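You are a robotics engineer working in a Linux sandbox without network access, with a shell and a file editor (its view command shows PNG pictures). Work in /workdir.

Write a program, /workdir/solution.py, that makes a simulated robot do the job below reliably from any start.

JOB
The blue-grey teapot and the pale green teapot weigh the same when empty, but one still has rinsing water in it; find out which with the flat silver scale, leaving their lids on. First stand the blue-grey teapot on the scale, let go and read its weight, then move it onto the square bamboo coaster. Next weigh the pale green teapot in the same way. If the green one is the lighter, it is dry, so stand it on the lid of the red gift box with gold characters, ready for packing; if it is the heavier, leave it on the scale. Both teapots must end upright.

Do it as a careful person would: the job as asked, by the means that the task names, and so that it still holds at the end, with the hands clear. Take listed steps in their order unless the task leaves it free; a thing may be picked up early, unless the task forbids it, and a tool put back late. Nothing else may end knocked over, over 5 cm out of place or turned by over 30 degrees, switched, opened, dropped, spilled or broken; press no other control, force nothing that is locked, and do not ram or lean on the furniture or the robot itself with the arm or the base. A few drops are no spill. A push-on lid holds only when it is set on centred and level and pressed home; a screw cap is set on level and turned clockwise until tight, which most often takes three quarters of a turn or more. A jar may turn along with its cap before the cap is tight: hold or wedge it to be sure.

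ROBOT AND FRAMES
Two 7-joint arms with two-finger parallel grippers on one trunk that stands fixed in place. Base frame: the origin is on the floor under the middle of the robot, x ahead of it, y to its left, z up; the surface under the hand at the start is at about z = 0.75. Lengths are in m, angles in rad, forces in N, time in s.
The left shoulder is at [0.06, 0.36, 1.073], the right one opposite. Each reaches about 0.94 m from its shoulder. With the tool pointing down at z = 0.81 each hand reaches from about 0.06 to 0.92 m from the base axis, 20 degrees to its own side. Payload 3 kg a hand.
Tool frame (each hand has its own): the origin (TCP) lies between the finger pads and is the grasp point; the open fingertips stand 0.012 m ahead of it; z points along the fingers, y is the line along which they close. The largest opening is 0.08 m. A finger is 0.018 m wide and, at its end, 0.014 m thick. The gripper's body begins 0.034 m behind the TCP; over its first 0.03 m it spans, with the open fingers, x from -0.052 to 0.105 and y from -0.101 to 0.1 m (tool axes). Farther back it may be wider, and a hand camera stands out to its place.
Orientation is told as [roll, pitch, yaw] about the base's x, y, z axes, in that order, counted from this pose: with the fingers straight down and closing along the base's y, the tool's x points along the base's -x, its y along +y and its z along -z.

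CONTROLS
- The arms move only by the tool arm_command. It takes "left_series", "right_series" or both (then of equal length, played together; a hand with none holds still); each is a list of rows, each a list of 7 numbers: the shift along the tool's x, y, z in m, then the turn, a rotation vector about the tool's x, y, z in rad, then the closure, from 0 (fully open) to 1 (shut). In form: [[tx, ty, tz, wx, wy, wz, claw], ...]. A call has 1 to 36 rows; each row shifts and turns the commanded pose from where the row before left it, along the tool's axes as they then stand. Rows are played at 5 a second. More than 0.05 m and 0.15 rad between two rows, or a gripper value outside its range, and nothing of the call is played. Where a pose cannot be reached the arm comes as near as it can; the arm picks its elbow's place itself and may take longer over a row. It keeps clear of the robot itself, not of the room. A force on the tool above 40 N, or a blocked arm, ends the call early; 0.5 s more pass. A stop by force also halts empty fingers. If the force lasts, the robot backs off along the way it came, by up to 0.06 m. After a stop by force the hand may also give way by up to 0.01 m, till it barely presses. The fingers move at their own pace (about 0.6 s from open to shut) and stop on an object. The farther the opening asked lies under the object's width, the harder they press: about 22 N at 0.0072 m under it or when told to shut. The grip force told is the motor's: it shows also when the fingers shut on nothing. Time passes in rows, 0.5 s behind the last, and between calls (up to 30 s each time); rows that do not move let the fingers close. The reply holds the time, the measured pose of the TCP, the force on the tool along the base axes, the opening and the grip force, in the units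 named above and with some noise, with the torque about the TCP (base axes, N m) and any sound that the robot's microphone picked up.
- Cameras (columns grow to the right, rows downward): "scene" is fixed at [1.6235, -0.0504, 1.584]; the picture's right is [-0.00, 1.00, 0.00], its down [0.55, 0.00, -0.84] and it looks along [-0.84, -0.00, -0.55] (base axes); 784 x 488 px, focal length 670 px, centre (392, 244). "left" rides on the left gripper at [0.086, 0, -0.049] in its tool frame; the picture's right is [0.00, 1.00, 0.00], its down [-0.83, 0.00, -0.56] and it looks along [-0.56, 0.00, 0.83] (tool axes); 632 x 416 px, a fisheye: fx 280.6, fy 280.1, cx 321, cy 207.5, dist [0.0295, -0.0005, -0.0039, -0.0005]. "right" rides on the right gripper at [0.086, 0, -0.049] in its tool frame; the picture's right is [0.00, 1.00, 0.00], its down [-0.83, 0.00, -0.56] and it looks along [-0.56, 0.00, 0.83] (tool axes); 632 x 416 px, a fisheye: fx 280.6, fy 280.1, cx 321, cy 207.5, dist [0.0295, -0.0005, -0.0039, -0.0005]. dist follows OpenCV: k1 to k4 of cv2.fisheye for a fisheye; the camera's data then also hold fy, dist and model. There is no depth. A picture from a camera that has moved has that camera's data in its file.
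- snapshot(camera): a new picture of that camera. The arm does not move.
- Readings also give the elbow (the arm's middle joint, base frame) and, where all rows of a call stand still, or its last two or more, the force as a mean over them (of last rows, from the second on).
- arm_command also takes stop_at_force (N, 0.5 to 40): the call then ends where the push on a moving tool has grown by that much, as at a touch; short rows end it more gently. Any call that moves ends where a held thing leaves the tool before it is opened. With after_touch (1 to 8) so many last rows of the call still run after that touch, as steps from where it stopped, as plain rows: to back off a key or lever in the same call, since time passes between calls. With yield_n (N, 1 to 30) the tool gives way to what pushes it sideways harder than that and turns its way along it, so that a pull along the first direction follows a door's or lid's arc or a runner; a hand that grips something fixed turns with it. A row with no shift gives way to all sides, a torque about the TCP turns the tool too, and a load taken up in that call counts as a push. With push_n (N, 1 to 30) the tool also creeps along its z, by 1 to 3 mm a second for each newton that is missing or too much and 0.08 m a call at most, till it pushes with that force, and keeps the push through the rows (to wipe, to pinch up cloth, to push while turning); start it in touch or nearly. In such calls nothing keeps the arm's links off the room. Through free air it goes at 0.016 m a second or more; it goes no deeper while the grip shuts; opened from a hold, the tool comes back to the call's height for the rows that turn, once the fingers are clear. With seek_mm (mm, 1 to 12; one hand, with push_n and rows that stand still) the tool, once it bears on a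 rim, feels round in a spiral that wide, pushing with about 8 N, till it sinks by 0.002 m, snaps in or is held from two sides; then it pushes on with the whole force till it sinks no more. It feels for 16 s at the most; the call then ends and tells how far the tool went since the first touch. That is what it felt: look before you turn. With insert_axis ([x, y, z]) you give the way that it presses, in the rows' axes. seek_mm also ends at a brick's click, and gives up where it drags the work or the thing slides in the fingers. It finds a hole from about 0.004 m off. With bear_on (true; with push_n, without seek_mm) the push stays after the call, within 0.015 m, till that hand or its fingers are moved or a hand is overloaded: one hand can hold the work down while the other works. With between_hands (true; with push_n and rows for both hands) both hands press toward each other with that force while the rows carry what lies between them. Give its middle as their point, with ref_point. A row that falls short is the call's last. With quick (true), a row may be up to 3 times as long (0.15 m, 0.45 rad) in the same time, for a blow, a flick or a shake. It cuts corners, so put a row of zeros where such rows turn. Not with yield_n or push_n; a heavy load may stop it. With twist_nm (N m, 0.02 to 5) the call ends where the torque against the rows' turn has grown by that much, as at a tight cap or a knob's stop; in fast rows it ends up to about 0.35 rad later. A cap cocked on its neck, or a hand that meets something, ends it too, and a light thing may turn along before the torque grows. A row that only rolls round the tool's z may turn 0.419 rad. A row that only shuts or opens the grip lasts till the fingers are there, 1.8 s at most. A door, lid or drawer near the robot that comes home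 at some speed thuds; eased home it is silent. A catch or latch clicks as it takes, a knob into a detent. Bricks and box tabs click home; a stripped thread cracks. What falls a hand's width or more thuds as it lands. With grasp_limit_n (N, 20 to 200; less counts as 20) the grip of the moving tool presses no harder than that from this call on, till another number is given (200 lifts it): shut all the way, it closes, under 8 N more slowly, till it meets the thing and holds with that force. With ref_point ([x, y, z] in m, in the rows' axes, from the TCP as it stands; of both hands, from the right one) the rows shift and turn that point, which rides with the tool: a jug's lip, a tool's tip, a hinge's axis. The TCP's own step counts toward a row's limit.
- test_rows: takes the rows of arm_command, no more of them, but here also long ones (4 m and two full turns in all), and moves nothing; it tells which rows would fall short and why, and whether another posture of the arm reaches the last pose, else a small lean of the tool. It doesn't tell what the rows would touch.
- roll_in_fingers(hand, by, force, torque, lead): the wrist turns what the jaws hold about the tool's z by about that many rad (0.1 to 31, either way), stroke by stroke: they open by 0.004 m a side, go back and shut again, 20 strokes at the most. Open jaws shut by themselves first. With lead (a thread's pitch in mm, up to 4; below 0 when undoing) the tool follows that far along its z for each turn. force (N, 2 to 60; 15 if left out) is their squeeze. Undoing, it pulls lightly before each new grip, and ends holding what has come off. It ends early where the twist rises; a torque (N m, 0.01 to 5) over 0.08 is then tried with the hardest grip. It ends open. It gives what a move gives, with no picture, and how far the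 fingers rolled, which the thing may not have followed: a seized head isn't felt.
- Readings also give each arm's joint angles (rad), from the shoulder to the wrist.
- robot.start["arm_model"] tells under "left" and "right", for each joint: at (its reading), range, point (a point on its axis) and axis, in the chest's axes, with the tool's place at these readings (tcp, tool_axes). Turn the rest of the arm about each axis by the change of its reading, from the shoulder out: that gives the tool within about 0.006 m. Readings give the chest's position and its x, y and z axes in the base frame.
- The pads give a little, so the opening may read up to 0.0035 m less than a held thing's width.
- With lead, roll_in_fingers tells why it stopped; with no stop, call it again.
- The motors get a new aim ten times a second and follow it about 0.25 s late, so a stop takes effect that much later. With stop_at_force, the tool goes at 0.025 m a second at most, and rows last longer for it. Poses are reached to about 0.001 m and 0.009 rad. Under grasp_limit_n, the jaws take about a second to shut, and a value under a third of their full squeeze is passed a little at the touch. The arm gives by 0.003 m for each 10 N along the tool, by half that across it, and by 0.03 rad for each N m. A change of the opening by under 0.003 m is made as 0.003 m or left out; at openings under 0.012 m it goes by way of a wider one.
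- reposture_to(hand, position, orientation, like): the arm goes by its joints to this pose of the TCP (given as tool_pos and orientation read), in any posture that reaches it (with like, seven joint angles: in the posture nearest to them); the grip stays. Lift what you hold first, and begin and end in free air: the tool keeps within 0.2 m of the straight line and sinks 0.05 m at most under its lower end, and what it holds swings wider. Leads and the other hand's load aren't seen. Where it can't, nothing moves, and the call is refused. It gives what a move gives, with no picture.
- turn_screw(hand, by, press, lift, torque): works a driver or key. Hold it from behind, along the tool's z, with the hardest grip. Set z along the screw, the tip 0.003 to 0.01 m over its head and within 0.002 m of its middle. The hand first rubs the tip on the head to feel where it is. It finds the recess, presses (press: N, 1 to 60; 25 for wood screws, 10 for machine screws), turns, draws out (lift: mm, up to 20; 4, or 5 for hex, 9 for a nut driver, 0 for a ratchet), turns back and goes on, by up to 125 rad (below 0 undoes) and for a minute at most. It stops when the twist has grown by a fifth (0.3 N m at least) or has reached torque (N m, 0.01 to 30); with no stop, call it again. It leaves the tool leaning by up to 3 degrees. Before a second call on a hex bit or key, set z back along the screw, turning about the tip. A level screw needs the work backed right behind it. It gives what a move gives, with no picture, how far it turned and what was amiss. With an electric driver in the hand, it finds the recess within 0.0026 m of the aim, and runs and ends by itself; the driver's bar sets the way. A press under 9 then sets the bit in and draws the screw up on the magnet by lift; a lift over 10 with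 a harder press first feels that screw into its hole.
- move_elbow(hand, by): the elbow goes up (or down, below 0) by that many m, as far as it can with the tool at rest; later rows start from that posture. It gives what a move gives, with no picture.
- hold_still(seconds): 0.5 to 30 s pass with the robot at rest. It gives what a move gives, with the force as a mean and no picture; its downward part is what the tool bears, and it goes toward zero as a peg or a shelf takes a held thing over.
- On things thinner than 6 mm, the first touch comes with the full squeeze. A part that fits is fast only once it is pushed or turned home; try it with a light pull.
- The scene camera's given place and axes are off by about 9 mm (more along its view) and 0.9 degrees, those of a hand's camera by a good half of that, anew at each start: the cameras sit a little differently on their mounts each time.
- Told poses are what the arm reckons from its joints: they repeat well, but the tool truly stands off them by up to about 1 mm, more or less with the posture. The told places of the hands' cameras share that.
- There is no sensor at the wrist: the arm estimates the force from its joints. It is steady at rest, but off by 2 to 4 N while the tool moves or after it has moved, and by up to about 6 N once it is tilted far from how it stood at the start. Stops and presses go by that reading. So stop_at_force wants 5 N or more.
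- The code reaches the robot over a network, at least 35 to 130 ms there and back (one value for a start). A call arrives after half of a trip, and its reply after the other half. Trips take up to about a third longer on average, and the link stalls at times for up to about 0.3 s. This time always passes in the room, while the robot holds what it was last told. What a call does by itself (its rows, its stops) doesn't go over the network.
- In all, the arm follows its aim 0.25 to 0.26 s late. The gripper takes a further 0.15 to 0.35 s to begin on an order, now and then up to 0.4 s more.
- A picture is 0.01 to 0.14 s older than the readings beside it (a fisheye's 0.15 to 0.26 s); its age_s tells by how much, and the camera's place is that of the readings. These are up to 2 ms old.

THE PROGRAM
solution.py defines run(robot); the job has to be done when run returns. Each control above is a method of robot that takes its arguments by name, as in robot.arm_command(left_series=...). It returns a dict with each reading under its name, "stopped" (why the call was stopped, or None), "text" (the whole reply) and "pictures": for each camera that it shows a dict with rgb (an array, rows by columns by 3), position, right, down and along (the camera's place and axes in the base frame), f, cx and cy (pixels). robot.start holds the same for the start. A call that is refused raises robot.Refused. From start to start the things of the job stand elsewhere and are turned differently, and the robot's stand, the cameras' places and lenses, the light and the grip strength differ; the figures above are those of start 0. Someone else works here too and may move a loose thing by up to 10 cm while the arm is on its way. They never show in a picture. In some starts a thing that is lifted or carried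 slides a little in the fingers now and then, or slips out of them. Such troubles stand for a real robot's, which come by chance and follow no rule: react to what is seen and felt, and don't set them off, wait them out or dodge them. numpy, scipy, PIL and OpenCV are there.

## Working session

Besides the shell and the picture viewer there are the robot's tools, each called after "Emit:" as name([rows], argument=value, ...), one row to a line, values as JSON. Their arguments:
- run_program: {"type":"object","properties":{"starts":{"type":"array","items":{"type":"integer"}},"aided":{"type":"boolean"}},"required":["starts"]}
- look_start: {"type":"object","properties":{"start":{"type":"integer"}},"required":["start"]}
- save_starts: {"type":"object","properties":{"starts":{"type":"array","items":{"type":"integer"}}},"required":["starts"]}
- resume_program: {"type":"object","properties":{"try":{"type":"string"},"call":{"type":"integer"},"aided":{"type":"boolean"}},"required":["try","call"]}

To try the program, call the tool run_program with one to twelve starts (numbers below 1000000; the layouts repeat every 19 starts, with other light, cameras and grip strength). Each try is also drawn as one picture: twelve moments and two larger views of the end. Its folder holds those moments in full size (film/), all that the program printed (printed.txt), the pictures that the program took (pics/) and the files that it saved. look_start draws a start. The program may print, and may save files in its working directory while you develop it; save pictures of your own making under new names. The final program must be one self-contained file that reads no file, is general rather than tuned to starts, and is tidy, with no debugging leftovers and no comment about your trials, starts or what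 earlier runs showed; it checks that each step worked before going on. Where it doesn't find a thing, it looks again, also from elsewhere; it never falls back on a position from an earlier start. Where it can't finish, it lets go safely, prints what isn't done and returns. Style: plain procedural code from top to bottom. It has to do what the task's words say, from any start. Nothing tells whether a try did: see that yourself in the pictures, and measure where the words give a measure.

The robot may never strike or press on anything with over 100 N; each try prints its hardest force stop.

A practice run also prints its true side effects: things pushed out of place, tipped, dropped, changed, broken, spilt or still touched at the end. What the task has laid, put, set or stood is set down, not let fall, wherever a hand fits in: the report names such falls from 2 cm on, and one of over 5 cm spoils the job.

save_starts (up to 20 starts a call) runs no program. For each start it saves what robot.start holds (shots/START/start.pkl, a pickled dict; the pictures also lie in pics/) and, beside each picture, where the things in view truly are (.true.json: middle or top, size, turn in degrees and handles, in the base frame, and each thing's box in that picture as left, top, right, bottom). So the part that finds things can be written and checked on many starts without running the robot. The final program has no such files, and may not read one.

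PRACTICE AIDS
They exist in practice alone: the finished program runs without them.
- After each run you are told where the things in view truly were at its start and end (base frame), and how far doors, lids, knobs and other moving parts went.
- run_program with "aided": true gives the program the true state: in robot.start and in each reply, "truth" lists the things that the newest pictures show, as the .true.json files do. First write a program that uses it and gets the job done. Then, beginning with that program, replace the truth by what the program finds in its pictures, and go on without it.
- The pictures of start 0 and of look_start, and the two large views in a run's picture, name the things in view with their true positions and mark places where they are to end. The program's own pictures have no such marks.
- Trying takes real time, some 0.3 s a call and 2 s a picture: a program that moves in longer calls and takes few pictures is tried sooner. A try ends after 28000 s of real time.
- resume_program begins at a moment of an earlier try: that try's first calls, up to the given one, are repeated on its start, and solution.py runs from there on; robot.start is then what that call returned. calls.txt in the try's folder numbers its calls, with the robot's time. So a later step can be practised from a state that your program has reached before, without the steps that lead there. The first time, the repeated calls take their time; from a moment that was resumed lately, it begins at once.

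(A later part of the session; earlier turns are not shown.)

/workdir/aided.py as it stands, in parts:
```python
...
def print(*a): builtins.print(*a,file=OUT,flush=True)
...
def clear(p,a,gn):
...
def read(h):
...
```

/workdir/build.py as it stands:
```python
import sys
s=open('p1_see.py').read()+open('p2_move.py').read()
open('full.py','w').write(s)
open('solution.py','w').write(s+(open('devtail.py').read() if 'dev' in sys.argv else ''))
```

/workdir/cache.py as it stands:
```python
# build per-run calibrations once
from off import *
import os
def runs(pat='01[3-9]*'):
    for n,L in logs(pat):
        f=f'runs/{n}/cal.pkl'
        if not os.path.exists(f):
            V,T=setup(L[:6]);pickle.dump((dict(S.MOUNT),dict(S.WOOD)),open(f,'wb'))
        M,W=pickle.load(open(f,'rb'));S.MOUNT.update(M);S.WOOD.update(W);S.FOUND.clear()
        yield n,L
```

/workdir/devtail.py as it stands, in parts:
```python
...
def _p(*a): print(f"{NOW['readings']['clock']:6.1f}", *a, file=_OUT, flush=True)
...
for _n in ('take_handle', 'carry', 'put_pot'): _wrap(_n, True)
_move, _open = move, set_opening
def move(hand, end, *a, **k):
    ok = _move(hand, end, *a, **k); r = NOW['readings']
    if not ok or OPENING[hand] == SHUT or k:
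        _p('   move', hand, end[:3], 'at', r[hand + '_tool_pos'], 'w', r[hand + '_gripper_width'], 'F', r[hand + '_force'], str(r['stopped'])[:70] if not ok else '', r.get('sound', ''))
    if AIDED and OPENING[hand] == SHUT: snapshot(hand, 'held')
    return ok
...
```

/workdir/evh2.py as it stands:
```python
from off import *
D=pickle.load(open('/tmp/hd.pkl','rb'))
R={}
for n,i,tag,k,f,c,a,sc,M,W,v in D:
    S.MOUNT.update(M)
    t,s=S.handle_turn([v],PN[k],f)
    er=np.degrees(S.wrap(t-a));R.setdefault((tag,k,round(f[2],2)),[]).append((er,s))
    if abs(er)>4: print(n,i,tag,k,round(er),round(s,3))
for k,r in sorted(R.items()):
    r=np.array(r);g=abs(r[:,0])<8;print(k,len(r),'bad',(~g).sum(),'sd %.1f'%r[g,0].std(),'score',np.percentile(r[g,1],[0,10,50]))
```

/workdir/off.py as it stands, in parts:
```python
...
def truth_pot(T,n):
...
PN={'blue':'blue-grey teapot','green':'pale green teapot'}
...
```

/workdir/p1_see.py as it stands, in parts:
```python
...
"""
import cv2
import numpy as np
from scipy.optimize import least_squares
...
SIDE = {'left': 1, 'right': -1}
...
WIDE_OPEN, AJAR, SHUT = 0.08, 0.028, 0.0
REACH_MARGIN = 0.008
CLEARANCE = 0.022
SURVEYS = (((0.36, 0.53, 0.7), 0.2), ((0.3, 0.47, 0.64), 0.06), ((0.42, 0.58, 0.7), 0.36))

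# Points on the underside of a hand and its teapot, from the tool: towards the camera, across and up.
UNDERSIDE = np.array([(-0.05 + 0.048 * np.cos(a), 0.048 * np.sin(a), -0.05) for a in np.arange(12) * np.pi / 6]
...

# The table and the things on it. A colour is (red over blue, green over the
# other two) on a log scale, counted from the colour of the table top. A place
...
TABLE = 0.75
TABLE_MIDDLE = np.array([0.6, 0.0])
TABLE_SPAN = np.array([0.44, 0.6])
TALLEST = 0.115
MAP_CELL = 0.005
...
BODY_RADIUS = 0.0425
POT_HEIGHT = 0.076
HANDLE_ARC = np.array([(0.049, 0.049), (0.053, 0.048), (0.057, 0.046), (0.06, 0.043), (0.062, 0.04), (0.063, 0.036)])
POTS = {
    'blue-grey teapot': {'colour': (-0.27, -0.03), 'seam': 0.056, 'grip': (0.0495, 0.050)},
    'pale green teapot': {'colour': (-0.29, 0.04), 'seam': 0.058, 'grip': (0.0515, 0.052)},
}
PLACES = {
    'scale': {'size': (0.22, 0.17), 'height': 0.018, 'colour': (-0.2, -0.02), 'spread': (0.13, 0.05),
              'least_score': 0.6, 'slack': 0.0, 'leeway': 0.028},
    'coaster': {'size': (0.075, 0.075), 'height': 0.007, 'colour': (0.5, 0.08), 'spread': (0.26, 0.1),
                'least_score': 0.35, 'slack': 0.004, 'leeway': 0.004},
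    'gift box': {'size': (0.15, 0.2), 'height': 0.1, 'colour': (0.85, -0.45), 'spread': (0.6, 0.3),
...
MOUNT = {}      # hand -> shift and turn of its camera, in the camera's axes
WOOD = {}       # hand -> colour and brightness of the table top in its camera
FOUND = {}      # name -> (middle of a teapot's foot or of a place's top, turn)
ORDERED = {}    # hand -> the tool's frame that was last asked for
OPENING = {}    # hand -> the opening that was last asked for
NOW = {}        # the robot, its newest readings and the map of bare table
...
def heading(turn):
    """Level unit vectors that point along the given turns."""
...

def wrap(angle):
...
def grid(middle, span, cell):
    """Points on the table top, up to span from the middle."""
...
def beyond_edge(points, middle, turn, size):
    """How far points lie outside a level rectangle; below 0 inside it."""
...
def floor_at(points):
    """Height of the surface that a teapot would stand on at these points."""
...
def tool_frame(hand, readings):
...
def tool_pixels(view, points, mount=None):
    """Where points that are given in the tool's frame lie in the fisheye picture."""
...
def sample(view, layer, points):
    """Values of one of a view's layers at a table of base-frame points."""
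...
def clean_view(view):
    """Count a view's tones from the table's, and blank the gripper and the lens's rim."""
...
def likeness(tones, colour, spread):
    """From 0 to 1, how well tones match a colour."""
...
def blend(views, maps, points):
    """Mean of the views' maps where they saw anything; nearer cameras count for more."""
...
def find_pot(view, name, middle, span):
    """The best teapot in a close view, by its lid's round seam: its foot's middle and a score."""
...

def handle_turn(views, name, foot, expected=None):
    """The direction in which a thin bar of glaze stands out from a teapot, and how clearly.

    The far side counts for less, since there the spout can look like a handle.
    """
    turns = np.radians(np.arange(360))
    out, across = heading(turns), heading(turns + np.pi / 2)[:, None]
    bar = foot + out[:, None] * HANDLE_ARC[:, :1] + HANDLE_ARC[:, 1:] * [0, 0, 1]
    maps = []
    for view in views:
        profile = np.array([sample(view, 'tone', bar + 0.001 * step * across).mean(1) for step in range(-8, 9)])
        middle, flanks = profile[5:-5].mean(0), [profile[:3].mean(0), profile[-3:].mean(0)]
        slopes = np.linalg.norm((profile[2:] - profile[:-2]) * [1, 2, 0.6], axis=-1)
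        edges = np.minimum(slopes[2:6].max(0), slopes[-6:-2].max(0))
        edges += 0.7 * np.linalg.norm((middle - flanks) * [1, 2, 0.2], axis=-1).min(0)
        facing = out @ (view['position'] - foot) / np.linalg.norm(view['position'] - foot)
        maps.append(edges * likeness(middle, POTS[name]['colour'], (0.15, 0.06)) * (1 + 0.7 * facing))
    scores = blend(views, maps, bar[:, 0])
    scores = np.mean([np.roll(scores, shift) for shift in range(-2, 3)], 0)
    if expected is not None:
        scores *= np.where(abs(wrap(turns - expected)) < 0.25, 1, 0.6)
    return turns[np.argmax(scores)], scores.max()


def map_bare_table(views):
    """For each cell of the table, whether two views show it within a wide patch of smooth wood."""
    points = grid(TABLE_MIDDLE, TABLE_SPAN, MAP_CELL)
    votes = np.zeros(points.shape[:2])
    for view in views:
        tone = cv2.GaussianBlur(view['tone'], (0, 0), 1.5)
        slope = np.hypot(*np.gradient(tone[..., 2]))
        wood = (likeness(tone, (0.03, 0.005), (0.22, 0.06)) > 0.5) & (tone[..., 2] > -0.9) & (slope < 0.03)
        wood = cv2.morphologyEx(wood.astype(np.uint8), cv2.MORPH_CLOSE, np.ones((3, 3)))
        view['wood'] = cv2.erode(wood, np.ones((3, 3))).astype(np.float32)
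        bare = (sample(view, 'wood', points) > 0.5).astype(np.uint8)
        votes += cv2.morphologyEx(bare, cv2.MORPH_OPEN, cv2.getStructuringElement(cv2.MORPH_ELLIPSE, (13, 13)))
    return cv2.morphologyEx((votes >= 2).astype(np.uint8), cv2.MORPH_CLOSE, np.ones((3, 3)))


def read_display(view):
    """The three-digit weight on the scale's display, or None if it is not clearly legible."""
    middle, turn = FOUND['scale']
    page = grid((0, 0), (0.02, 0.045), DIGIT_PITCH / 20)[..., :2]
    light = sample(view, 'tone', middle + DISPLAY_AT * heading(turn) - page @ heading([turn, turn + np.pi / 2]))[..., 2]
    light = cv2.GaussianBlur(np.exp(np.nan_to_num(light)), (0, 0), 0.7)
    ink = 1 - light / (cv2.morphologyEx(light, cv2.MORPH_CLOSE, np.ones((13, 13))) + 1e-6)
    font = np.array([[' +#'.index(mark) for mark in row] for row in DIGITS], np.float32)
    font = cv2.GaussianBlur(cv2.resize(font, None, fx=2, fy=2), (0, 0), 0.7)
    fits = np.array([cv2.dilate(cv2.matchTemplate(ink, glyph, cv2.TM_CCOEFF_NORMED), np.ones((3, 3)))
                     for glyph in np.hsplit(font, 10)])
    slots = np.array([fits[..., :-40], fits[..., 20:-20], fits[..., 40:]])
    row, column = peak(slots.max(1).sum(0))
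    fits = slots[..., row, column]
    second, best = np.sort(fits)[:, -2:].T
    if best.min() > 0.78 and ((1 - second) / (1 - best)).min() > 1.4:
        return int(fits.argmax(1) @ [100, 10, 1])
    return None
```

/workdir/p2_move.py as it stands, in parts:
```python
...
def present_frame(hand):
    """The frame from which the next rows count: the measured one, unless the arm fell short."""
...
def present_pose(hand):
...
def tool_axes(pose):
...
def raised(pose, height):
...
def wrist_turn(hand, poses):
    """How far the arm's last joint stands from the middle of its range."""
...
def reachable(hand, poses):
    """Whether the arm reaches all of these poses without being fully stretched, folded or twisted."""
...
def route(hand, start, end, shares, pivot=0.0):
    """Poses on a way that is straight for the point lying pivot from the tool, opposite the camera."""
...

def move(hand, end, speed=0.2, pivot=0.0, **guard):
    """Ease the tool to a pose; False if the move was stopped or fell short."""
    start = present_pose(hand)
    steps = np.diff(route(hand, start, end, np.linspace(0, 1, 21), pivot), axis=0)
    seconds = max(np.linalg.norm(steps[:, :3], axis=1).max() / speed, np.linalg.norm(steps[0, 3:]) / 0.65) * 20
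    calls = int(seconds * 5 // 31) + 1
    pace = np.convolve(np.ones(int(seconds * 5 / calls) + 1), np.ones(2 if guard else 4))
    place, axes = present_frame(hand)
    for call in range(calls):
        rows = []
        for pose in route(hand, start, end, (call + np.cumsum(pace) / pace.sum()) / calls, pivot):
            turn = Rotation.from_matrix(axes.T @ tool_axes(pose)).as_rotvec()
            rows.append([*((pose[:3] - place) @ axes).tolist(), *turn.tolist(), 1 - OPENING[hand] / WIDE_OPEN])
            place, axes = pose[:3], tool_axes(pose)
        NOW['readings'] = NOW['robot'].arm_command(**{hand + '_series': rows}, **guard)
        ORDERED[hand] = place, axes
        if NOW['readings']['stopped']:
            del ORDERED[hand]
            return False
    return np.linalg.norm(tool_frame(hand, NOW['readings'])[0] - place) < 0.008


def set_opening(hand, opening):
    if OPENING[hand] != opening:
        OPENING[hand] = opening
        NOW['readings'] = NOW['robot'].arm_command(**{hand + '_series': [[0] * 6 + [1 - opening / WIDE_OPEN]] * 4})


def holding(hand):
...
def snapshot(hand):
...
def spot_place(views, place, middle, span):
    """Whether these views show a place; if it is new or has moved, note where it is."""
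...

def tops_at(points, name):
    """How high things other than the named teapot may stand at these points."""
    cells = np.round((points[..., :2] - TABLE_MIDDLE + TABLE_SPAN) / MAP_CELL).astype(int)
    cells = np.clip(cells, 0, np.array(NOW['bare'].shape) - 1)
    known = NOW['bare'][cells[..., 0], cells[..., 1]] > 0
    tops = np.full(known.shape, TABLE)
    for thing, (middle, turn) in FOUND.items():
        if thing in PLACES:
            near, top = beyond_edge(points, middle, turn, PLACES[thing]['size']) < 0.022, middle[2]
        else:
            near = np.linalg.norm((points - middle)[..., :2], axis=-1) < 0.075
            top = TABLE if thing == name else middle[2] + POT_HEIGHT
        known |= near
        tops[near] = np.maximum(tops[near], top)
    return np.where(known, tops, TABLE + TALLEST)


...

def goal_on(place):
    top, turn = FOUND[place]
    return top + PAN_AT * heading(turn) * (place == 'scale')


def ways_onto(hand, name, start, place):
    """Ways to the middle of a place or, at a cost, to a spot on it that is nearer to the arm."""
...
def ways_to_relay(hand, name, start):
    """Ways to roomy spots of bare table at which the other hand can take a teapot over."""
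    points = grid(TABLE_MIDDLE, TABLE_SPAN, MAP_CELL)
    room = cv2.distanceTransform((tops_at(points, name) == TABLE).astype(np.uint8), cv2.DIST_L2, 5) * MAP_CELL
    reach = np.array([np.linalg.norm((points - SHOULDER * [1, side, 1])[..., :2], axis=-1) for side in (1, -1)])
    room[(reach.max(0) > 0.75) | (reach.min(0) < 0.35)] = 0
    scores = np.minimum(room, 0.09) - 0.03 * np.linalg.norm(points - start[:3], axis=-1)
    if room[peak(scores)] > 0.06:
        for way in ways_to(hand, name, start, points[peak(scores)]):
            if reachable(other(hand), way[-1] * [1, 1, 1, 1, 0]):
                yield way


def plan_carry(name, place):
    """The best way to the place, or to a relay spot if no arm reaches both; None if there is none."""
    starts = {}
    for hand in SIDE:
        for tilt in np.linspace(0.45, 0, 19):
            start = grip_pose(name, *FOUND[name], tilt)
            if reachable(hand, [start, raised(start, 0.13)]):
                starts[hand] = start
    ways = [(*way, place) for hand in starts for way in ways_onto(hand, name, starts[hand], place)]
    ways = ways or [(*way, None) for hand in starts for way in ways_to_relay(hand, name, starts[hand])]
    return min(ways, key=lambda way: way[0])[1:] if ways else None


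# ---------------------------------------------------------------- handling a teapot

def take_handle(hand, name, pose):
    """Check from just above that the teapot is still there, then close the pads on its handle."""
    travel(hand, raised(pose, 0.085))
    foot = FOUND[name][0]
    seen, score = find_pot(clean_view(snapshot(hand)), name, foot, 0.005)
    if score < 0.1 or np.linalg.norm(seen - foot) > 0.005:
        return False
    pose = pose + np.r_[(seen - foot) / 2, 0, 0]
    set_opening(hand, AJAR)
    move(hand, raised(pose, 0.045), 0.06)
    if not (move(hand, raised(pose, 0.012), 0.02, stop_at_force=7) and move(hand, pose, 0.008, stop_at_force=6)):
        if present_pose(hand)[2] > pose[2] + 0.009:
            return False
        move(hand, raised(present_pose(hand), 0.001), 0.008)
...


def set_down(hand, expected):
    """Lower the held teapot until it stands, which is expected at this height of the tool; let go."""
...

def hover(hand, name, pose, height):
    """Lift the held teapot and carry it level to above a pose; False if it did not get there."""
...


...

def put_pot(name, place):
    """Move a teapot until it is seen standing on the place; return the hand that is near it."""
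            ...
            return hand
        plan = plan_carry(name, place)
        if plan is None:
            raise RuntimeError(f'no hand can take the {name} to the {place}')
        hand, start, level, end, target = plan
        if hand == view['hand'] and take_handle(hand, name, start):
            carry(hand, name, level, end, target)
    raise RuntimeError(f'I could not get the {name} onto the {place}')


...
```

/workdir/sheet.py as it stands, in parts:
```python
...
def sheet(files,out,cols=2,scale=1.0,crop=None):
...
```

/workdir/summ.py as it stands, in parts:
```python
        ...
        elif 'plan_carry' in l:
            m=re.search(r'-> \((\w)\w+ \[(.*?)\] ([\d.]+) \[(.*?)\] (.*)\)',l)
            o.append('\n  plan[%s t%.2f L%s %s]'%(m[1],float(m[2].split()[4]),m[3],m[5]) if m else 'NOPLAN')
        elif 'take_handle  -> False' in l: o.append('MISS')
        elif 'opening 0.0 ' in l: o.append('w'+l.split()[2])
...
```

```bash
cd /workdir && python - <<'E'
s=open('p1_see.py').read()
a=s.index("def handle_turn"); b=s.index("def read_display")
s=s[:a]+'''def handle_turn(views, name, foot, expected=None):
    """The direction in which a thin bar, as light as the body, stands out from a teapot, and how clearly.

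    The far side counts for less, since there the spout can look like a handle.
    """
    turns = np.radians(np.arange(360))
    out, across = heading(turns), heading(turns + np.pi / 2)[:, None]
    bar = foot + out[:, None] * HANDLE_ARC[:, :1] + HANDLE_ARC[:, 1:] * [0, 0, 1]
    maps = []
    for view in views:
        strips = np.array([sample(view, 'tone', bar + 0.001 * step * across) for step in range(-8, 9)])
        profile = strips.mean(2)
        middle, flanks = profile[5:-5].mean(0), [profile[:3].mean(0), profile[-3:].mean(0)]
        slopes = np.linalg.norm((profile[2:] - profile[:-2]) * [1, 2, 0.6], axis=-1)
        edges = np.minimum(slopes[2:6].max(0), slopes[-6:-2].max(0))
        edges += 0.7 * np.linalg.norm((middle - flanks) * [1, 2, 0.2], axis=-1).min(0)
        body = np.median(sample(view, 'tone', foot + 0.031 * out[None] + [0, 0, 0.05])[..., 2])
        edges *= np.exp(-8 * np.maximum(body - 0.3 - strips[6:-6, ..., 2].min((0, 2)), 0) ** 2)
        facing = out @ (view['position'] - foot) / np.linalg.norm(view['position'] - foot)
        maps.append(edges * likeness(middle, POTS[name]['colour'], (0.15, 0.06)) * (1 + 0.7 * facing))
    scores = blend(views, maps, bar[:, 0])
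    scores = np.mean([np.roll(scores, shift) for shift in range(-2, 3)], 0)
    if expected is not None:
        scores *= np.where(abs(wrap(turns - expected)) < 0.25, 1, 0.6)
    return turns[np.argmax(scores)], scores.max()


def map_tops(views):
    """For each cell of the table, how high something may stand there.

    A point is free where a camera sees smooth, bare wood behind it.
    """
    points = grid(TABLE_MIDDLE, TABLE_SPAN, MAP_CELL)
    for view in views:
        tone = cv2.GaussianBlur(view['tone'], (0, 0), 1.5)
        slope = np.hypot(*np.gradient(tone[..., 2]))
        wood = (likeness(tone, (0.06, 0.005), (0.22, 0.06)) > 0.5) & (tone[..., 2] > -0.9) & (slope < 0.03)
        wood = cv2.morphologyEx(wood.astype(np.uint8), cv2.MORPH_CLOSE, np.ones((3, 3)))
        wood = cv2.morphologyEx(wood, cv2.MORPH_OPEN, cv2.getStructuringElement(cv2.MORPH_ELLIPSE, (13, 13)))
        _, patches, stats, _ = cv2.connectedComponentsWithStats(wood)
        view['bare'] = (wood * (stats[patches, cv2.CC_STAT_AREA] > 4000)).astype(np.float32)
    tops = np.full(points.shape[:2], TABLE)
    for height in np.arange(0, TALLEST, MAP_CELL):
        witnesses = sum(sample(view, 'bare', points + [0, 0, height]) > 0.5 for view in views)
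        tops[witnesses < 1] = TABLE + height + MAP_CELL
    return tops


'''+s[b:]
open('p1_see.py','w').write(s)
E
python evh2.py | cut -c1-110; cat > evm.py <<'E'
from cache import *
def true_map(T,skip=()):
    P=S.grid(S.TABLE_MIDDLE,S.TABLE_SPAN,S.MAP_CELL);H=np.full(P.shape[:2],.75);N=np.zeros(H.shape,object)
    for n,t in T.items():
        if n in skip or 'size' not in t or 'centre' not in t: continue
        c=np.array(t['centre']);sz=np.array(t['size'][:2]);top=t['foot_top_z'][1];a=np.radians(t['yaw'])
        if n in('blue','green','clay teapot'):
            c=c+S.heading(a)*.01;m=np.linalg.norm((P-c)[...,:2],axis=-1)<sz[1]/2*.9;top=.785
        elif abs(sz[0]-sz[1])<.004 and 'coaster' not in n: m=np.linalg.norm((P-c)[...,:2],axis=-1)<sz[0]/2*.9
        else: m=S.beyond_edge(P,c,a,sz)<-.003
        m&=H<top;H[m]=top;N[m]=n
    return H,N
def col(H): return cv2.resize(cv2.applyColorMap(np.clip((H-.75)/.115*255,0,255).astype(np.uint8),cv2.COLORMAP_JET),None,fx=1.7,fy=1.7,interpolation=0)
if __name__=='__main__':
  ims=[]
  for n,L in runs():
    V=[view(e) for e in L[:6]];H=S.map_tops(V);G,N=true_map(L[5]['T'])
    bad=H<G-.012;print(n,{x:(int((bad&(N==x)).sum()),round((G-H)[bad&(N==x)].max(),3)) for x in set(N[bad])})
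    if not ims: ims.append(col(G))
    ims.append(col(H))
  sheet(ims[:9],'v/a.png',3)
E
python evm.py
```

```text
('look_at', 'blue', np.float64(0.75)) 17 bad 0 sd 0.5 score [0.287 0.299 0.317]
('look_at', 'blue', np.float64(0.76)) 16 bad 0 sd 0.4 score [0.219 0.264 0.327]
('look_at', 'blue', np.float64(0.77)) 44 bad 0 sd 0.5 score [0.096 0.154 0.195]
('look_at', 'green', np.float64(0.75)) 34 bad 0 sd 0.6 score [0.354 0.377 0.415]
('look_at', 'green', np.float64(0.77)) 38 bad 0 sd 0.6 score [0.205 0.22  0.258]
('look_at', 'green', np.float64(0.85)) 16 bad 0 sd 0.5 score [0.648 1.117 1.21 ]
('take_handle', 'blue', np.float64(0.75)) 17 bad 0 sd 0.5 score [0.238 0.253 0.341]
('take_handle', 'blue', np.float64(0.77)) 23 bad 0 sd 0.5 score [0.224 0.251 0.291]
('take_handle', 'green', np.float64(0.75)) 26 bad 0 sd 0.6 score [0.386 0.42  0.453]
('take_handle', 'green', np.float64(0.77)) 16 bad 0 sd 0.5 score [0.234 0.252 0.319]
013_start20 {'tea timer': (87, np.float64(0.034)), 'tea scale': (341, np.float64(0.018)), 'teaspoon': (7, np.float64(0.014)), 'blue': (1, np.float64(0.02)), 'teapot lid': (1, np.float64(0.013))}
014_start24 {'tea timer': (91, np.float64(0.034)), 'tea scale': (113, np.float64(0.018)), 'teaspoon': (8, np.float64(0.014)), 'blue': (1, np.float64(0.035)), 'tasting bowl': (4, np.float64(0.027))}
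014_start32 {'tea scale': (183, np.float64(0.018)), 'blue': (1, np.float64(0.03)), 'teaspoon': (5, np.float64(0.014)), 'tea timer': (79, np.float64(0.034))}
014_start34 {'tea scale': (265, np.float64(0.018)), 'tasting bowl': (1, np.float64(0.017)), 'teaspoon': (15, np.float64(0.014)), 'tea timer': (1, np.float64(0.034))}
014_start35 {'tea timer': (64, np.float64(0.034)), 'tea scale': (172, np.float64(0.018)), 'teaspoon': (17, np.float64(0.014)), 'blue': (2, np.float64(0.035)), 'tasting bowl': (1, np.float64(0.022))}
015_start38 {'tea scale': (142, np.float64(0.018)), 'teaspoon': (15, np.float64(0.014)), 'tea timer': (6, np.float64(0.029))}
015_start40 {'tea scale': (761, np.float64(0.018)), 'blue': (3, np.float64(0.035)), 'teaspoon': (16, np.float64(0.014)), 'tea timer': (82, np.float64(0.034))}
015_start41 {'tea caddy': (2, np.float64(0.014)), 'tea timer': (73, np.float64(0.034)), 'tea scale': (255, np.float64(0.018)), 'teaspoon': (17, np.float64(0.014)), 'blue': (4, np.float64(0.035))}
015_start42 {'tea scale': (389, np.float64(0.018)), 'teaspoon': (16, np.float64(0.014)), 'tea timer': (4, np.float64(0.024))}
015_start44 {'tea scale': (422, np.float64(0.018)), 'tasting bowl': (3, np.float64(0.027)), 'teaspoon': (19, np.float64(0.014)), 'tea timer': (86, np.float64(0.034))}
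015_start45 {'tea scale': (635, np.float64(0.018)), 'teaspoon': (22, np.float64(0.014)), 'tea timer': (69, np.float64(0.034))}
015_start46 {'tea scale': (467, np.float64(0.018)), 'teaspoon': (11, np.float64(0.014)), 'tea timer': (85, np.float64(0.034))}
015_start47 {'tea caddy': (2, np.float64(0.014)), 'tea timer': (87, np.float64(0.034)), 'tea scale': (351, np.float64(0.018)), 'teaspoon': (23, np.float64(0.014)), 'blue': (2, np.float64(0.02))}
015_start48 {'tea scale': (61, np.float64(0.018)), 'teaspoon': (13, np.float64(0.014)), 'tea timer': (60, np.float64(0.034))}
015_start49 {'tea scale': (140, np.float64(0.018)), 'blue': (1, np.float64(0.035)), 'teaspoon': (16, np.float64(0.014)), 'tea timer': (82, np.float64(0.034))}
015_start50 {'tea scale': (272, np.float64(0.018)), 'teaspoon': (11, np.float64(0.014)), 'tea caddy': (1, np.float64(0.014)), 'tea timer': (87, np.float64(0.034))}
015_start52 {'tea scale': (113, np.float64(0.018)), 'teaspoon': (7, np.float64(0.014)), 'tea timer': (38, np.float64(0.034))}
```

View /workdir/v/a.png

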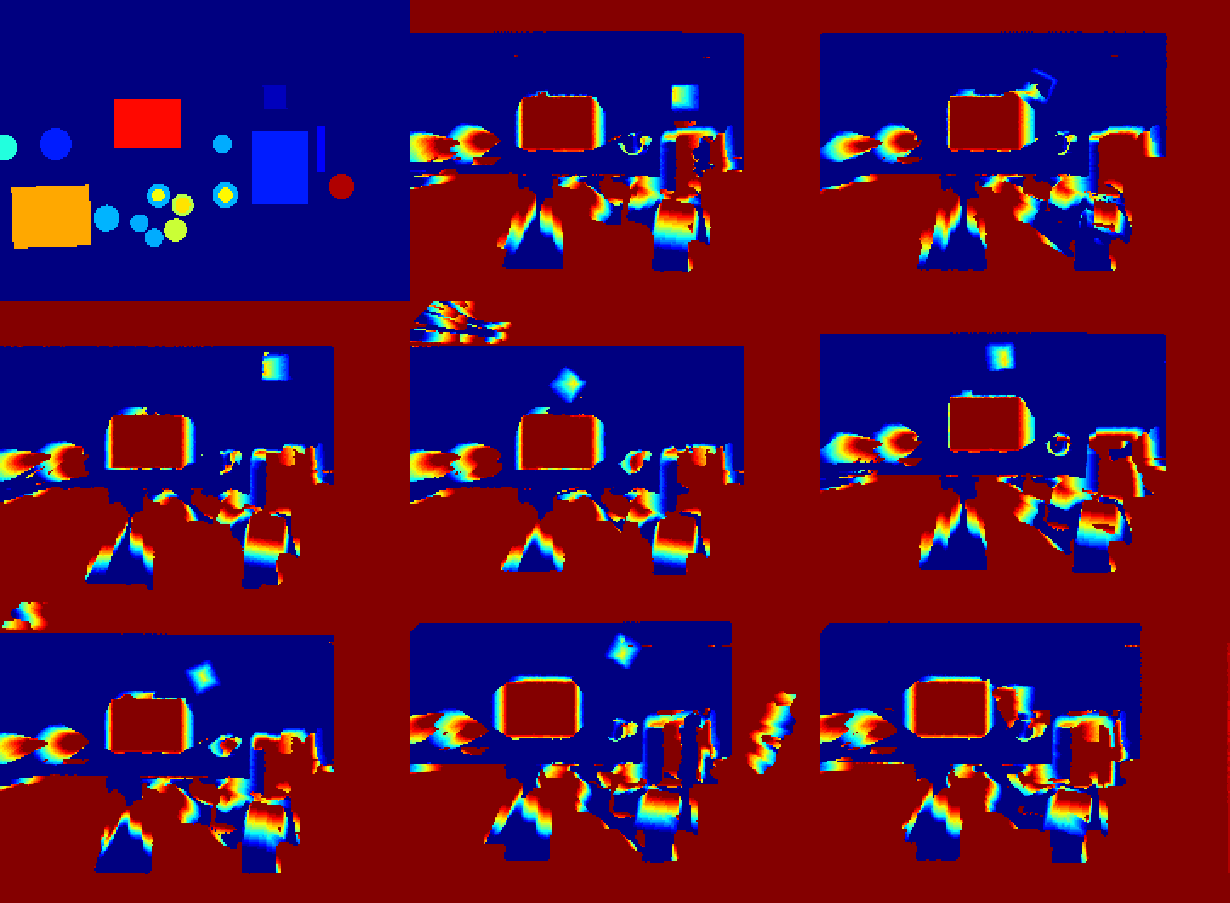

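```bash
cd /workdir && python - <<'E'
from cache import *
ims=[];st=[]
for n,L in runs():
    V=[view(e) for e in L[:6]];S.map_tops(V);T=L[5]['T'];c=np.r_[T['tea timer']['centre'][:2],.807]
    for v in V:
        top=S.grid(c,.012,.004)+[0,0,.057];t=np.nanmean(S.sample(v,'tone',top),(0,1));st.append(t)
    if n[-2:] in('20','40','52'):
      for v in V:
        p=S.tool_pixels(v,(c-[0,0,.025]-v['tool'][0])@v['tool'][1]).astype(int)
        im=v['rgb'][:,:,::-1].copy();cs,_=cv2.findContours(v['bare'].astype(np.uint8),1,1);cv2.drawContours(im,cs,-1,(0,0,255),1)
        ims.append(cv2.resize(cv2.getRectSubPix(im,(100,100),tuple(map(float,p))),None,fx=2,fy=2))
print(np.nanpercentile(st,[0,5,50,95,100],axis=0))
P=S.grid((.36,0),(.08,.4),.005);w=[]
for n,L in runs():
    for e in L[:6]:
        v=view(e);v['tone']=cv2.GaussianBlur(v['tone'],(0,0),1.5);w.append(S.sample(v,'tone',P).reshape(-1,3))
print(np.nanpercentile(np.vstack(w),[2,5,50,95,98],axis=0))
sheet(ims,'v/a.png',6)
E
```

```text
[[-0.278 -0.043  0.055]
 [-0.241 -0.026  0.156]
 [-0.147  0.008  0.261]
 [-0.063  0.018  0.361]
 [-0.03   0.029  0.4  ]]
[[-0.076 -0.244 -0.691]
 [-0.05  -0.024 -0.418]
 [ 0.04   0.015 -0.021]
 [ 0.41   0.048  0.113]
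 [ 0.641  0.065  0.14 ]]<stdin>:6: RuntimeWarning: Mean of empty slice
```

View /workdir/v/a.png

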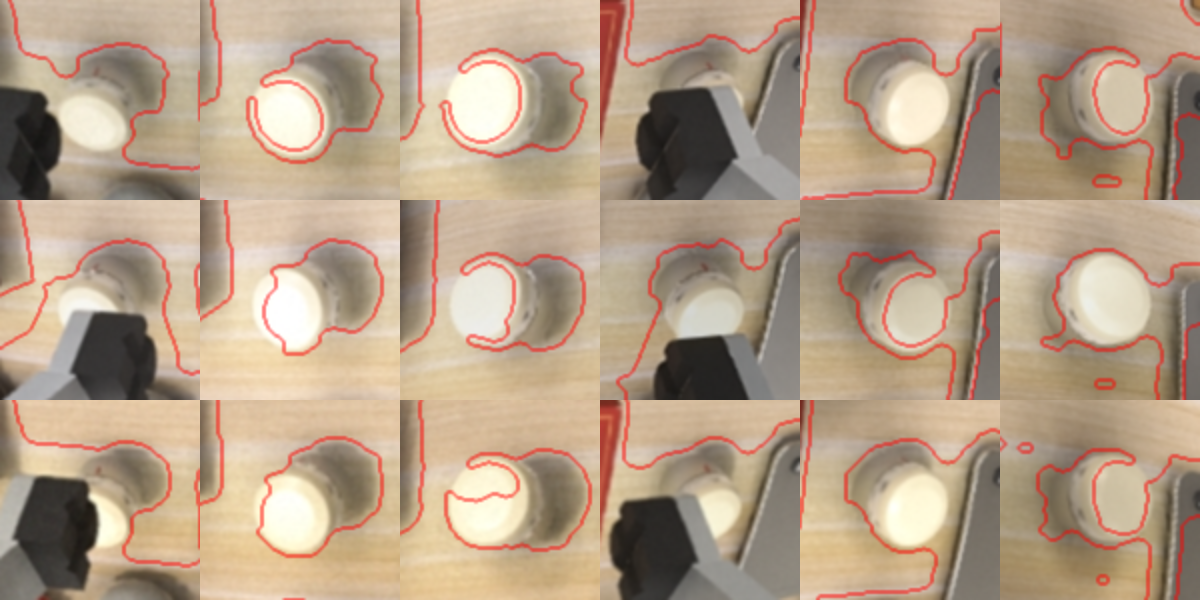

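```bash
cd /workdir && python - <<'E'
s=open('p1_see.py').read()
a=s.index("def map_tops"); b=s.index("def read_display")
s=s[:a]+'''def map_bare_table(views):
    """For each cell of the table, whether two views show it within a wide patch of smooth wood."""
    points = grid(TABLE_MIDDLE, TABLE_SPAN, MAP_CELL)
    votes = np.zeros(points.shape[:2])
    for view in views:
        tone = cv2.GaussianBlur(view['tone'], (0, 0), 1.5)
        slope = np.hypot(*np.gradient(tone[..., 2]))
        wood = (likeness(tone, (0.03, 0.005), (0.22, 0.06)) > 0.5) & (abs(tone[..., 2] + 0.33) < 0.57) & (slope < 0.03)
        wood = cv2.morphologyEx(wood.astype(np.uint8), cv2.MORPH_CLOSE, np.ones((3, 3)))
        view['wood'] = cv2.erode(wood, np.ones((3, 3))).astype(np.float32)
        bare = (sample(view, 'wood', points) > 0.5).astype(np.uint8)
        votes += cv2.morphologyEx(bare, cv2.MORPH_OPEN, cv2.getStructuringElement(cv2.MORPH_ELLIPSE, (13, 13)))
    return cv2.morphologyEx((votes >= 2).astype(np.uint8), cv2.MORPH_CLOSE, np.ones((3, 3)))


'''+s[b:]
a=s.index("# Points on the underside"); b=s.index("# The table and the things")
s=s[:a]+'''# Points on the underside of a hand, from the tool: towards the camera, across and up.
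HAND_UNDERSIDE = np.array([(0.02, y, -0.03) for y in (-0.02, 0, 0.02)]
                          + [(x, y, 0.026) for x in (-0.03, 0.03) for y in np.linspace(-0.105, 0.105, 7)]
                          + [(x, y, 0.04) for x in (0.07, 0.115) for y in (-0.025, 0.025)])

# A teapot is carried at a speed along x, y and z, clear of what lies below, and
# no lower than where the hand passes over everything. It stops above its goal.
CARRY_SPEED = (0.07, 0.07, 0.025)
CLEARANCE = 0.018
LOWEST_CARRY = 0.839
HOVER = 0.042

'''+s[b:]
s=s.replace("CLEARANCE = 0.022\n","")
s=s.replace("POT_HEIGHT = 0.076\n","POT_HEIGHT = 0.076\nPOT_OUTLINE = np.array([0.07, *[0.048] * 5, 0.06, *[0.048] * 5])      # radii, from the handle round\n")
open('p1_see.py','w').write(s)

s=open('p2_move.py').read()
a=s.index("def move("); b=s.index("def set_opening")
s=s[:a]+'''def follow(hand, way, speed, **guard):
    """Ease the tool along a way of poses; False if it was stopped or fell short."""
    steps = np.diff(way, axis=0)
    times = np.maximum(np.linalg.norm(steps[:, :3] / speed, axis=1), np.linalg.norm(steps[:, 3:], axis=1) / 0.65)
    times = np.r_[0, np.cumsum(times + 1e-6)]
    calls = int(times[-1] * 5 // 31) + 1
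    pace = np.convolve(np.ones(int(times[-1] * 5 / calls) + 1), np.ones(2 if guard else 4))
    place, axes = present_frame(hand)
    for call in range(calls):
        moments = times[-1] * (call + np.cumsum(pace) / pace.sum()) / calls
        rows = []
        for pose in np.transpose([np.interp(moments, times, column) for column in way.T]):
            turn = Rotation.from_matrix(axes.T @ tool_axes(pose)).as_rotvec()
            rows.append([*((pose[:3] - place) @ axes).tolist(), *turn.tolist(), 1 - OPENING[hand] / WIDE_OPEN])
            place, axes = pose[:3], tool_axes(pose)
        NOW['readings'] = NOW['robot'].arm_command(**{hand + '_series': rows}, **guard)
        ORDERED[hand] = place, axes
        if NOW['readings']['stopped']:
            del ORDERED[hand]
            return False
    return np.linalg.norm(tool_frame(hand, NOW['readings'])[0] - place) < 0.008


def move(hand, end, speed=0.2, **guard):
    return follow(hand, route(hand, present_pose(hand), end, (0, 1)), speed, **guard)


'''+s[b:]

a=s.index("def tops_at"); b=s.index("def goal_on")
s=s[:a]+'''def map_tops(name):
    """For each cell of the table, how high things other than the named teapot may stand there."""
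    points = grid(TABLE_MIDDLE, TABLE_SPAN, MAP_CELL)
    known = NOW['bare'] > 0
    tops = np.full(known.shape, TABLE)
    for thing, (middle, turn) in FOUND.items():
        if thing in PLACES:
            near, top = beyond_edge(points, middle, turn, PLACES[thing]['size']) < 0.022, middle[2]
        else:
            near = np.linalg.norm((points - middle)[..., :2], axis=-1) < 0.075
            top = TABLE if thing == name else middle[2] + POT_HEIGHT
        known |= near
        tops[near] = np.maximum(tops[near], top)
    return np.where(known, tops, TABLE + TALLEST)


def tops_at(points):
    cells = np.round((points[..., :2] - TABLE_MIDDLE + TABLE_SPAN) / MAP_CELL).astype(int)
    cells = np.clip(cells, 0, np.array(NOW['tops'].shape) - 1)
    return NOW['tops'][cells[..., 0], cells[..., 1]]


def grip_pose(name, foot, turn, tilt):
    """The pose in which the pads hold the top of a teapot's handle."""
    out, up = POTS[name]['grip']
    return np.r_[foot + out * heading(turn) + [0, 0, up], turn, tilt]


def tops_under_pot(name, poses, size):
    """How high things may stand under the outline, scaled to this size, of a teapot held in these poses."""
    turns = poses[:, None, 3]
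    rim = size * POT_OUTLINE[:, None] * heading(turns + np.arange(12) * np.pi / 6)
    return tops_at(poses[:, None, :3] - POTS[name]['grip'][0] * heading(turns) + rim)


def crowding(name, pose):
    """How much the hand and its teapot may be in the way of other things in this pose."""
    points = pose[:3] + HAND_UNDERSIDE @ np.vstack([heading(pose[3] + np.array([0, np.pi / 2])), [0, 0, 1]])
    overlaps = np.r_[tops_at(points) + 0.008 - points[:, 2],
                     tops_under_pot(name, pose[None], 1)[0] + POTS[name]['grip'][1] - pose[2]]
    return np.maximum(overlaps, 0).sum()


def low_way(hand, name, start, end, bows=(0,)):
    """The way on which a held teapot hangs lowest and keeps clear of things; None if none is in reach.

    The ways that are tried bow aside by each of the given amounts in their first and in their second half.
    """
    out, up = POTS[name]['grip']
    shares = np.linspace(0, 1, 70)
    straight = route(hand, start, end, shares, out)
    aside = heading(np.arctan2(end[0] - start[0], start[1] - end[1]))
    best = (np.inf, None)
    for first, second in itertools.product(bows, repeat=2):
        way = straight.copy()
        way[:, :3] += np.outer(4 * shares * (1 - shares) * (first + (second - first) * shares), aside)
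        along = np.r_[0, np.cumsum(np.linalg.norm(np.diff(way[:, :2], axis=0), axis=1))]
        inner, outline, around = (tops_under_pot(name, way, size) for size in (0.5, 1, 1.5))
        need = np.maximum(np.maximum(inner, outline).max(1) + CLEARANCE + up, LOWEST_CARRY)
        need[[0, -1]] = np.maximum(need[[0, -1]], [start[2], end[2]])
        way[:, 2] = (need - 2 * np.maximum(abs(along[:, None] - along) - 0.01, 0)).max(1)
        risk = (way[:, 2] - up - TABLE) ** 2 + 0.05 * np.maximum(around + up - way[:, 2:3], 0).sum(1)
        way = np.vstack([straight[0], way, straight[-1]])
        cost = np.linalg.norm(np.diff(way[:-1, :3], axis=0), axis=1) @ risk
        if cost < best[0] and reachable(hand, way):
            best = (cost, way)
    return best[1]


def ways_to(hand, name, start, goal):
    """(cost, hand, start, end) for each handle direction in which a teapot can be stood at the goal."""
    for turn in np.arange(24) * np.pi / 12:
        end = grip_pose(name, goal, turn, start[4])
        way = low_way(hand, name, start, raised(end, HOVER))
        if way is not None and reachable(hand, end):
            strain = abs(way[-1, 3] - way[0, 3]) + 2 * max(abs(wrist_turn(hand, end)) - 2, 0)
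            yield 10 * crowding(name, end) + 3 * start[4] + 0.05 * strain, hand, start, end


'''+s[b:]
s=s.replace("(tops_at(points, name) == TABLE)","(NOW['tops'] == TABLE)")
a=s.index("def plan_carry"); b=s.index("# ---------------------------------------------------------------- handling")
s=s[:a]+'''def plan_carry(near_hand, name, place):
    """Hand, grip pose, end pose and place; the place is None for a relay, where no arm reaches both."""
    NOW['tops'] = map_tops(name)
    starts = {}
    for hand in SIDE:
        for tilt in np.linspace(0.45, 0, 19):
            start = grip_pose(name, *FOUND[name], tilt)
            if reachable(hand, [start, raised(start, 0.13)]):
                starts[hand] = start
    ways = [(*way, place) for hand in starts for way in ways_onto(hand, name, starts[hand], place)]
    ways = ways or [(*way, None) for hand in starts for way in ways_to_relay(hand, name, starts[hand])]
    if not ways:
        raise RuntimeError(f'no hand can take the {name} to the {place}')
    return min(ways, key=lambda way: way[0] + 0.1 * (way[1] != near_hand))[1:]


'''+s[b:]

a=s.index("def hover"); b=s.index("def put_pot")
s=s[:a]+'''def hover(hand, name, pose, sag):
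    """Carry the held teapot, which hangs lower than usual by sag, to a pose; False if it did not get there."""
    way = low_way(hand, name, raised(present_pose(hand), -sag), pose, np.linspace(-0.36, 0.36, 19))
    return way is not None and follow(hand, raised(way, sag), CARRY_SPEED) and holding(hand)


def carry(hand, name, end, place):
    """Carry the gripped teapot over its goal, check that the place is there and set it down.

    A place that has moved is followed. If it is not seen, even from higher up, the teapot is taken back.
    """
    out, up = POTS[name]['grip']
    start = present_pose(hand)
    sag = start[2] - FOUND[name][0][2] - up
    height = HOVER
    for _ in range(3):
        if not hover(hand, name, raised(end, height), sag):
            break
        if place:
            goal = goal_on(place)
            if not spot_place([clean_view(snapshot(hand))], place, goal, 0.11):
                height += 0.04
                continue
            if np.linalg.norm(goal_on(place) - goal) > PLACES[place]['leeway'] / 2:
                NOW['tops'] = map_tops(name)
                ways = list(ways_onto(hand, name, present_pose(hand), place))
                if not ways:
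                    break
                end, height = min(ways, key=lambda way: way[0])[-1], HOVER
                continue
        set_down(hand, end[2] + sag)
        break
    if holding(hand):
        hover(hand, name, raised(start, CLEARANCE), sag)
        set_down(hand, start[2])
        FOUND.pop(place, None)
    if OPENING[hand] == SHUT:
        print(f'The {name} slipped out of the fingers.')
        NOW['readings'] = NOW['robot'].hold_still(seconds=2)
    pose = present_pose(hand)
    foot = pose[:3] - out * heading(pose[3])
    FOUND[name] = np.r_[foot[:2], floor_at(foot[None])], pose[3]


'''+s[b:]
s=s.replace('''        plan = plan_carry(name, place)
        if plan is None:
            raise RuntimeError(f'no hand can take the {name} to the {place}')
        hand, start, level, end, target = plan
''','''        hand, start, end, target = plan_carry(hand, name, place)
''').replace("carry(hand, name, level, end, target)","carry(hand, name, end, target)")
s=s.replace('''    foot = FOUND[name][0]
    seen, score = find_pot(clean_view(snapshot(hand)), name, foot, 0.005)
    if score < 0.1 or np.linalg.norm(seen - foot) > 0.005:
        return False
''','''    foot, turn = FOUND[name]
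    view = clean_view(snapshot(hand))
    seen, score = find_pot(view, name, foot, 0.005)
    if score < 0.1 or np.linalg.norm(seen - foot) > 0.005:
        return False
    FOUND[name] = foot, handle_turn([view], name, seen)[0]
    if abs(wrap(FOUND[name][1] - turn)) > 0.1:
        return False
''').replace("Check from just above that the teapot is still there, then close the pads on its handle.","Check from just above that the teapot and its handle are still there, then close the pads on it.")
open('p2_move.py','w').write(s)
s=open('p1_see.py').read()
s=s.replace('import cv2\n','import itertools\n\nimport cv2\n',1)
open('p1_see.py','w').write(s)
s=open('devtail.py').read()
s=s.replace("_move, _open = move, set_opening","_follow, _open = follow, set_opening")
s=s.replace("""def move(hand, end, *a, **k):
    ok = _move(hand, end, *a, **k); r = NOW['readings']""","""def follow(hand, way, *a, **k):
    end = way[-1]
    if len(way) > 2: _p('   way top %.3f' % way[:, 2].max(), 'len %.2f' % np.linalg.norm(np.diff(way[:, :3], axis=0), axis=1).sum())
    ok = _follow(hand, way, *a, **k); r = NOW['readings']""")
open('devtail.py','w').write(s)
s=open('summ.py').read()
s=s.replace(r'''\] ([\d.]+) \[(.*?)\] (.*)\)',l)''',r'''\]( [\d.]+)? \[(.*?)\] (.*)\)',l)''').replace("t%.2f L%s %s]'%(m[1],float(m[2].split()[4]),m[3],m[5])","t%.2f %s]'%(m[1],float(m[2].split()[4]),m[5])").replace("        elif 'take_handle  -> False'","        elif 'way top' in l: o.append('L'+l.split()[2])\n        elif 'take_handle  -> False'")
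open('summ.py','w').write(s)
E
python build.py dev; cat > evp.py <<'E'
from cache import *
from evm import true_map
import full as F
pat=sys.argv[1] if len(sys.argv)>1 else '01[3-9]*'
ims=[];Z=2
def px(p): return np.round(((p[...,:2]-F.TABLE_MIDDLE+F.TABLE_SPAN)/F.MAP_CELL+.5)*Z).astype(int)[...,::-1]
for n,L in runs(pat):
    F.MOUNT.update(S.MOUNT);F.WOOD.update(S.WOOD);F.FOUND.clear()
    V=[view(e) for e in L[:6]];F.NOW['bare']=F.map_bare_table(V);F.FOUND.update(L[6]['FOUND']);T=L[5]['T']
    for k in PN: F.FOUND[PN[k]]=truth_pot(T,k)
    G,N=true_map(T,('blue','green','teapot lid'));P=F.grid(F.TABLE_MIDDLE,F.TABLE_SPAN,F.MAP_CELL)
    im=np.dstack([F.NOW['bare']*90+60]*3).astype(np.uint8);im[G>.775]=(60,30,0);im[(G>.775)&(F.NOW['bare']>0)]=(255,0,255);im=cv2.resize(im,None,fx=Z,fy=Z,interpolation=0)
    o=[];t0=time.time();hand='left'
    for k,place in(('blue','scale'),('blue','coaster'),('green','scale'),('green','gift box')):
        name=PN[k]
        while 1:
            hand,st,en,tg=F.plan_carry(hand,name,place)
            w=F.low_way(hand,name,st,F.raised(en,F.HOVER),np.linspace(-.36,.36,19));out,up=F.POTS[name]['grip']
            ax=w[:,:3]-out*F.heading(w[:,3])-[0,0,up];d=np.linalg.norm(np.diff(ax,axis=0),axis=1)
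            gap=min(np.linalg.norm((P-a)[G>a[2]-.005][:,:2],axis=-1).min(initial=1) for a in ax[8:])-.0425
            hi=ax[1:,2]-F.floor_at(ax[1:])>.06
            o.append('%s%s len%.2f high%.2f from%.2f gap%d'%(hand[0],'' if tg else 'R',d.sum(),d[hi].sum(),d[:np.argmax(hi)].sum(),gap*1000))
            for a,b in zip(ax,ax[1:]):
                c=cv2.applyColorMap(np.uint8([[np.clip((b[2]-.77)/.12*255,0,255)]]),cv2.COLORMAP_JET)[0,0]
                cv2.line(im,tuple(map(int,px(a))),tuple(map(int,px(b))),tuple(map(int,c)),3)
            F.FOUND[name]=en[:3]-out*F.heading(en[3])-[0,0,up],en[3]
            if tg:break
    print(n[-2:],' | '.join(o),'%.0fs'%(time.time()-t0));ims.append(im[:300,80:])
sheet(ims[:12],'v/a.png',3)
E
python evp.py
```

```text
20 l len0.23 high0.00 from0.00 gap60 | l len0.40 high0.20 from0.12 gap76 | r len0.74 high0.62 from0.00 gap105 | r len0.67 high0.41 from0.11 gap64 2s
24 l len0.23 high0.00 from0.00 gap60 | l len0.42 high0.00 from0.00 gap36 | rR len0.81 high0.50 from0.00 gap40 | l len0.82 high0.28 from0.10 gap80 | l len0.62 high0.25 from0.24 gap62 3s
32 l len0.22 high0.00 from0.00 gap71 | l len0.39 high0.00 from0.00 gap87 | rR len0.69 high0.33 from0.14 gap27 | l len0.66 high0.00 from0.00 gap58 | l len0.65 high0.18 from0.35 gap67 3s
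34 l len0.22 high0.00 from0.00 gap73 | l len0.60 high0.00 from0.00 gap55 | rR len0.69 high0.59 from0.00 gap61 | l len0.37 high0.00 from0.00 gap71 | l len0.74 high0.18 from0.44 gap50 3s
35 l len0.23 high0.00 from0.00 gap60 | l len0.56 high0.00 from0.00 gap73 | rR len0.67 high0.65 from0.00 gap74 | l len0.37 high0.00 from0.00 gap65 | l len0.75 high0.16 from0.46 gap45 3s
38 l len0.24 high0.00 from0.00 gap60 | l len0.44 high0.00 from0.00 gap55 | r len0.74 high0.66 from0.00 gap105 | r len0.64 high0.24 from0.27 gap71 2s
40 l len0.22 high0.00 from0.00 gap73 | l len0.38 high0.00 from0.00 gap87 | r len0.73 high0.60 from0.05 gap104 | r len0.62 high0.28 from0.21 gap64 2s
41 l len0.22 high0.00 from0.00 gap73 | l len0.39 high0.00 from0.00 gap31 | r len0.73 high0.59 from0.05 gap104 | r len0.78 high0.19 from0.47 gap51 2s
42 l len0.24 high0.00 from0.00 gap60 | l len0.37 high0.00 from0.00 gap85 | r len0.73 high0.59 from0.05 gap105 | r len0.62 high0.17 from0.32 gap50 2s
44 l len0.23 high0.00 from0.00 gap60 | l len0.43 high0.00 from0.00 gap94 | rR len0.69 high0.65 from0.00 gap82 | l len0.37 high0.00 from0.00 gap66 | l len0.64 high0.16 from0.35 gap57 2s
45 l len0.22 high0.00 from0.00 gap72 | l len0.45 high0.00 from0.00 gap76 | r len0.70 high0.64 from0.00 gap134 | r len0.60 high0.21 from0.26 gap55 2s
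46 l len0.24 high0.00 from0.00 gap60 | l len0.50 high0.00 from0.00 gap96 | r len0.74 high0.63 from0.00 gap104 | r len0.62 high0.17 from0.33 gap48 2s
47 l len0.22 high0.00 from0.00 gap58 | l len0.45 high0.00 from0.00 gap62 | r len0.70 high0.64 from0.00 gap134 | r len0.60 high0.26 from0.21 gap63 2s
48 l len0.23 high0.00 from0.00 gap60 | l len0.43 high0.18 from0.10 gap110 | rR len0.82 high0.52 from0.00 gap50 | l len0.71 high0.34 from0.27 gap60 | l len0.52 high0.30 from0.09 gap147 2s
49 l len0.22 high0.00 from0.00 gap72 | l len0.29 high0.00 from0.00 gap106 | r len0.74 high0.65 from0.00 gap110 | r len0.62 high0.17 from0.32 gap50 2s
50 l len0.22 high0.00 from0.00 gap73 | l len0.46 high0.00 from0.00 gap98 | r len0.74 high0.63 from0.00 gap104 | r len0.62 high0.17 from0.33 gap50 2s
52 l len0.24 high0.00 from0.00 gap60 | l len0.30 high0.00 from0.00 gap94 | r len0.73 high0.59 from0.05 gap105 | r len0.62 high0.17 from0.32 gap50 2s
```

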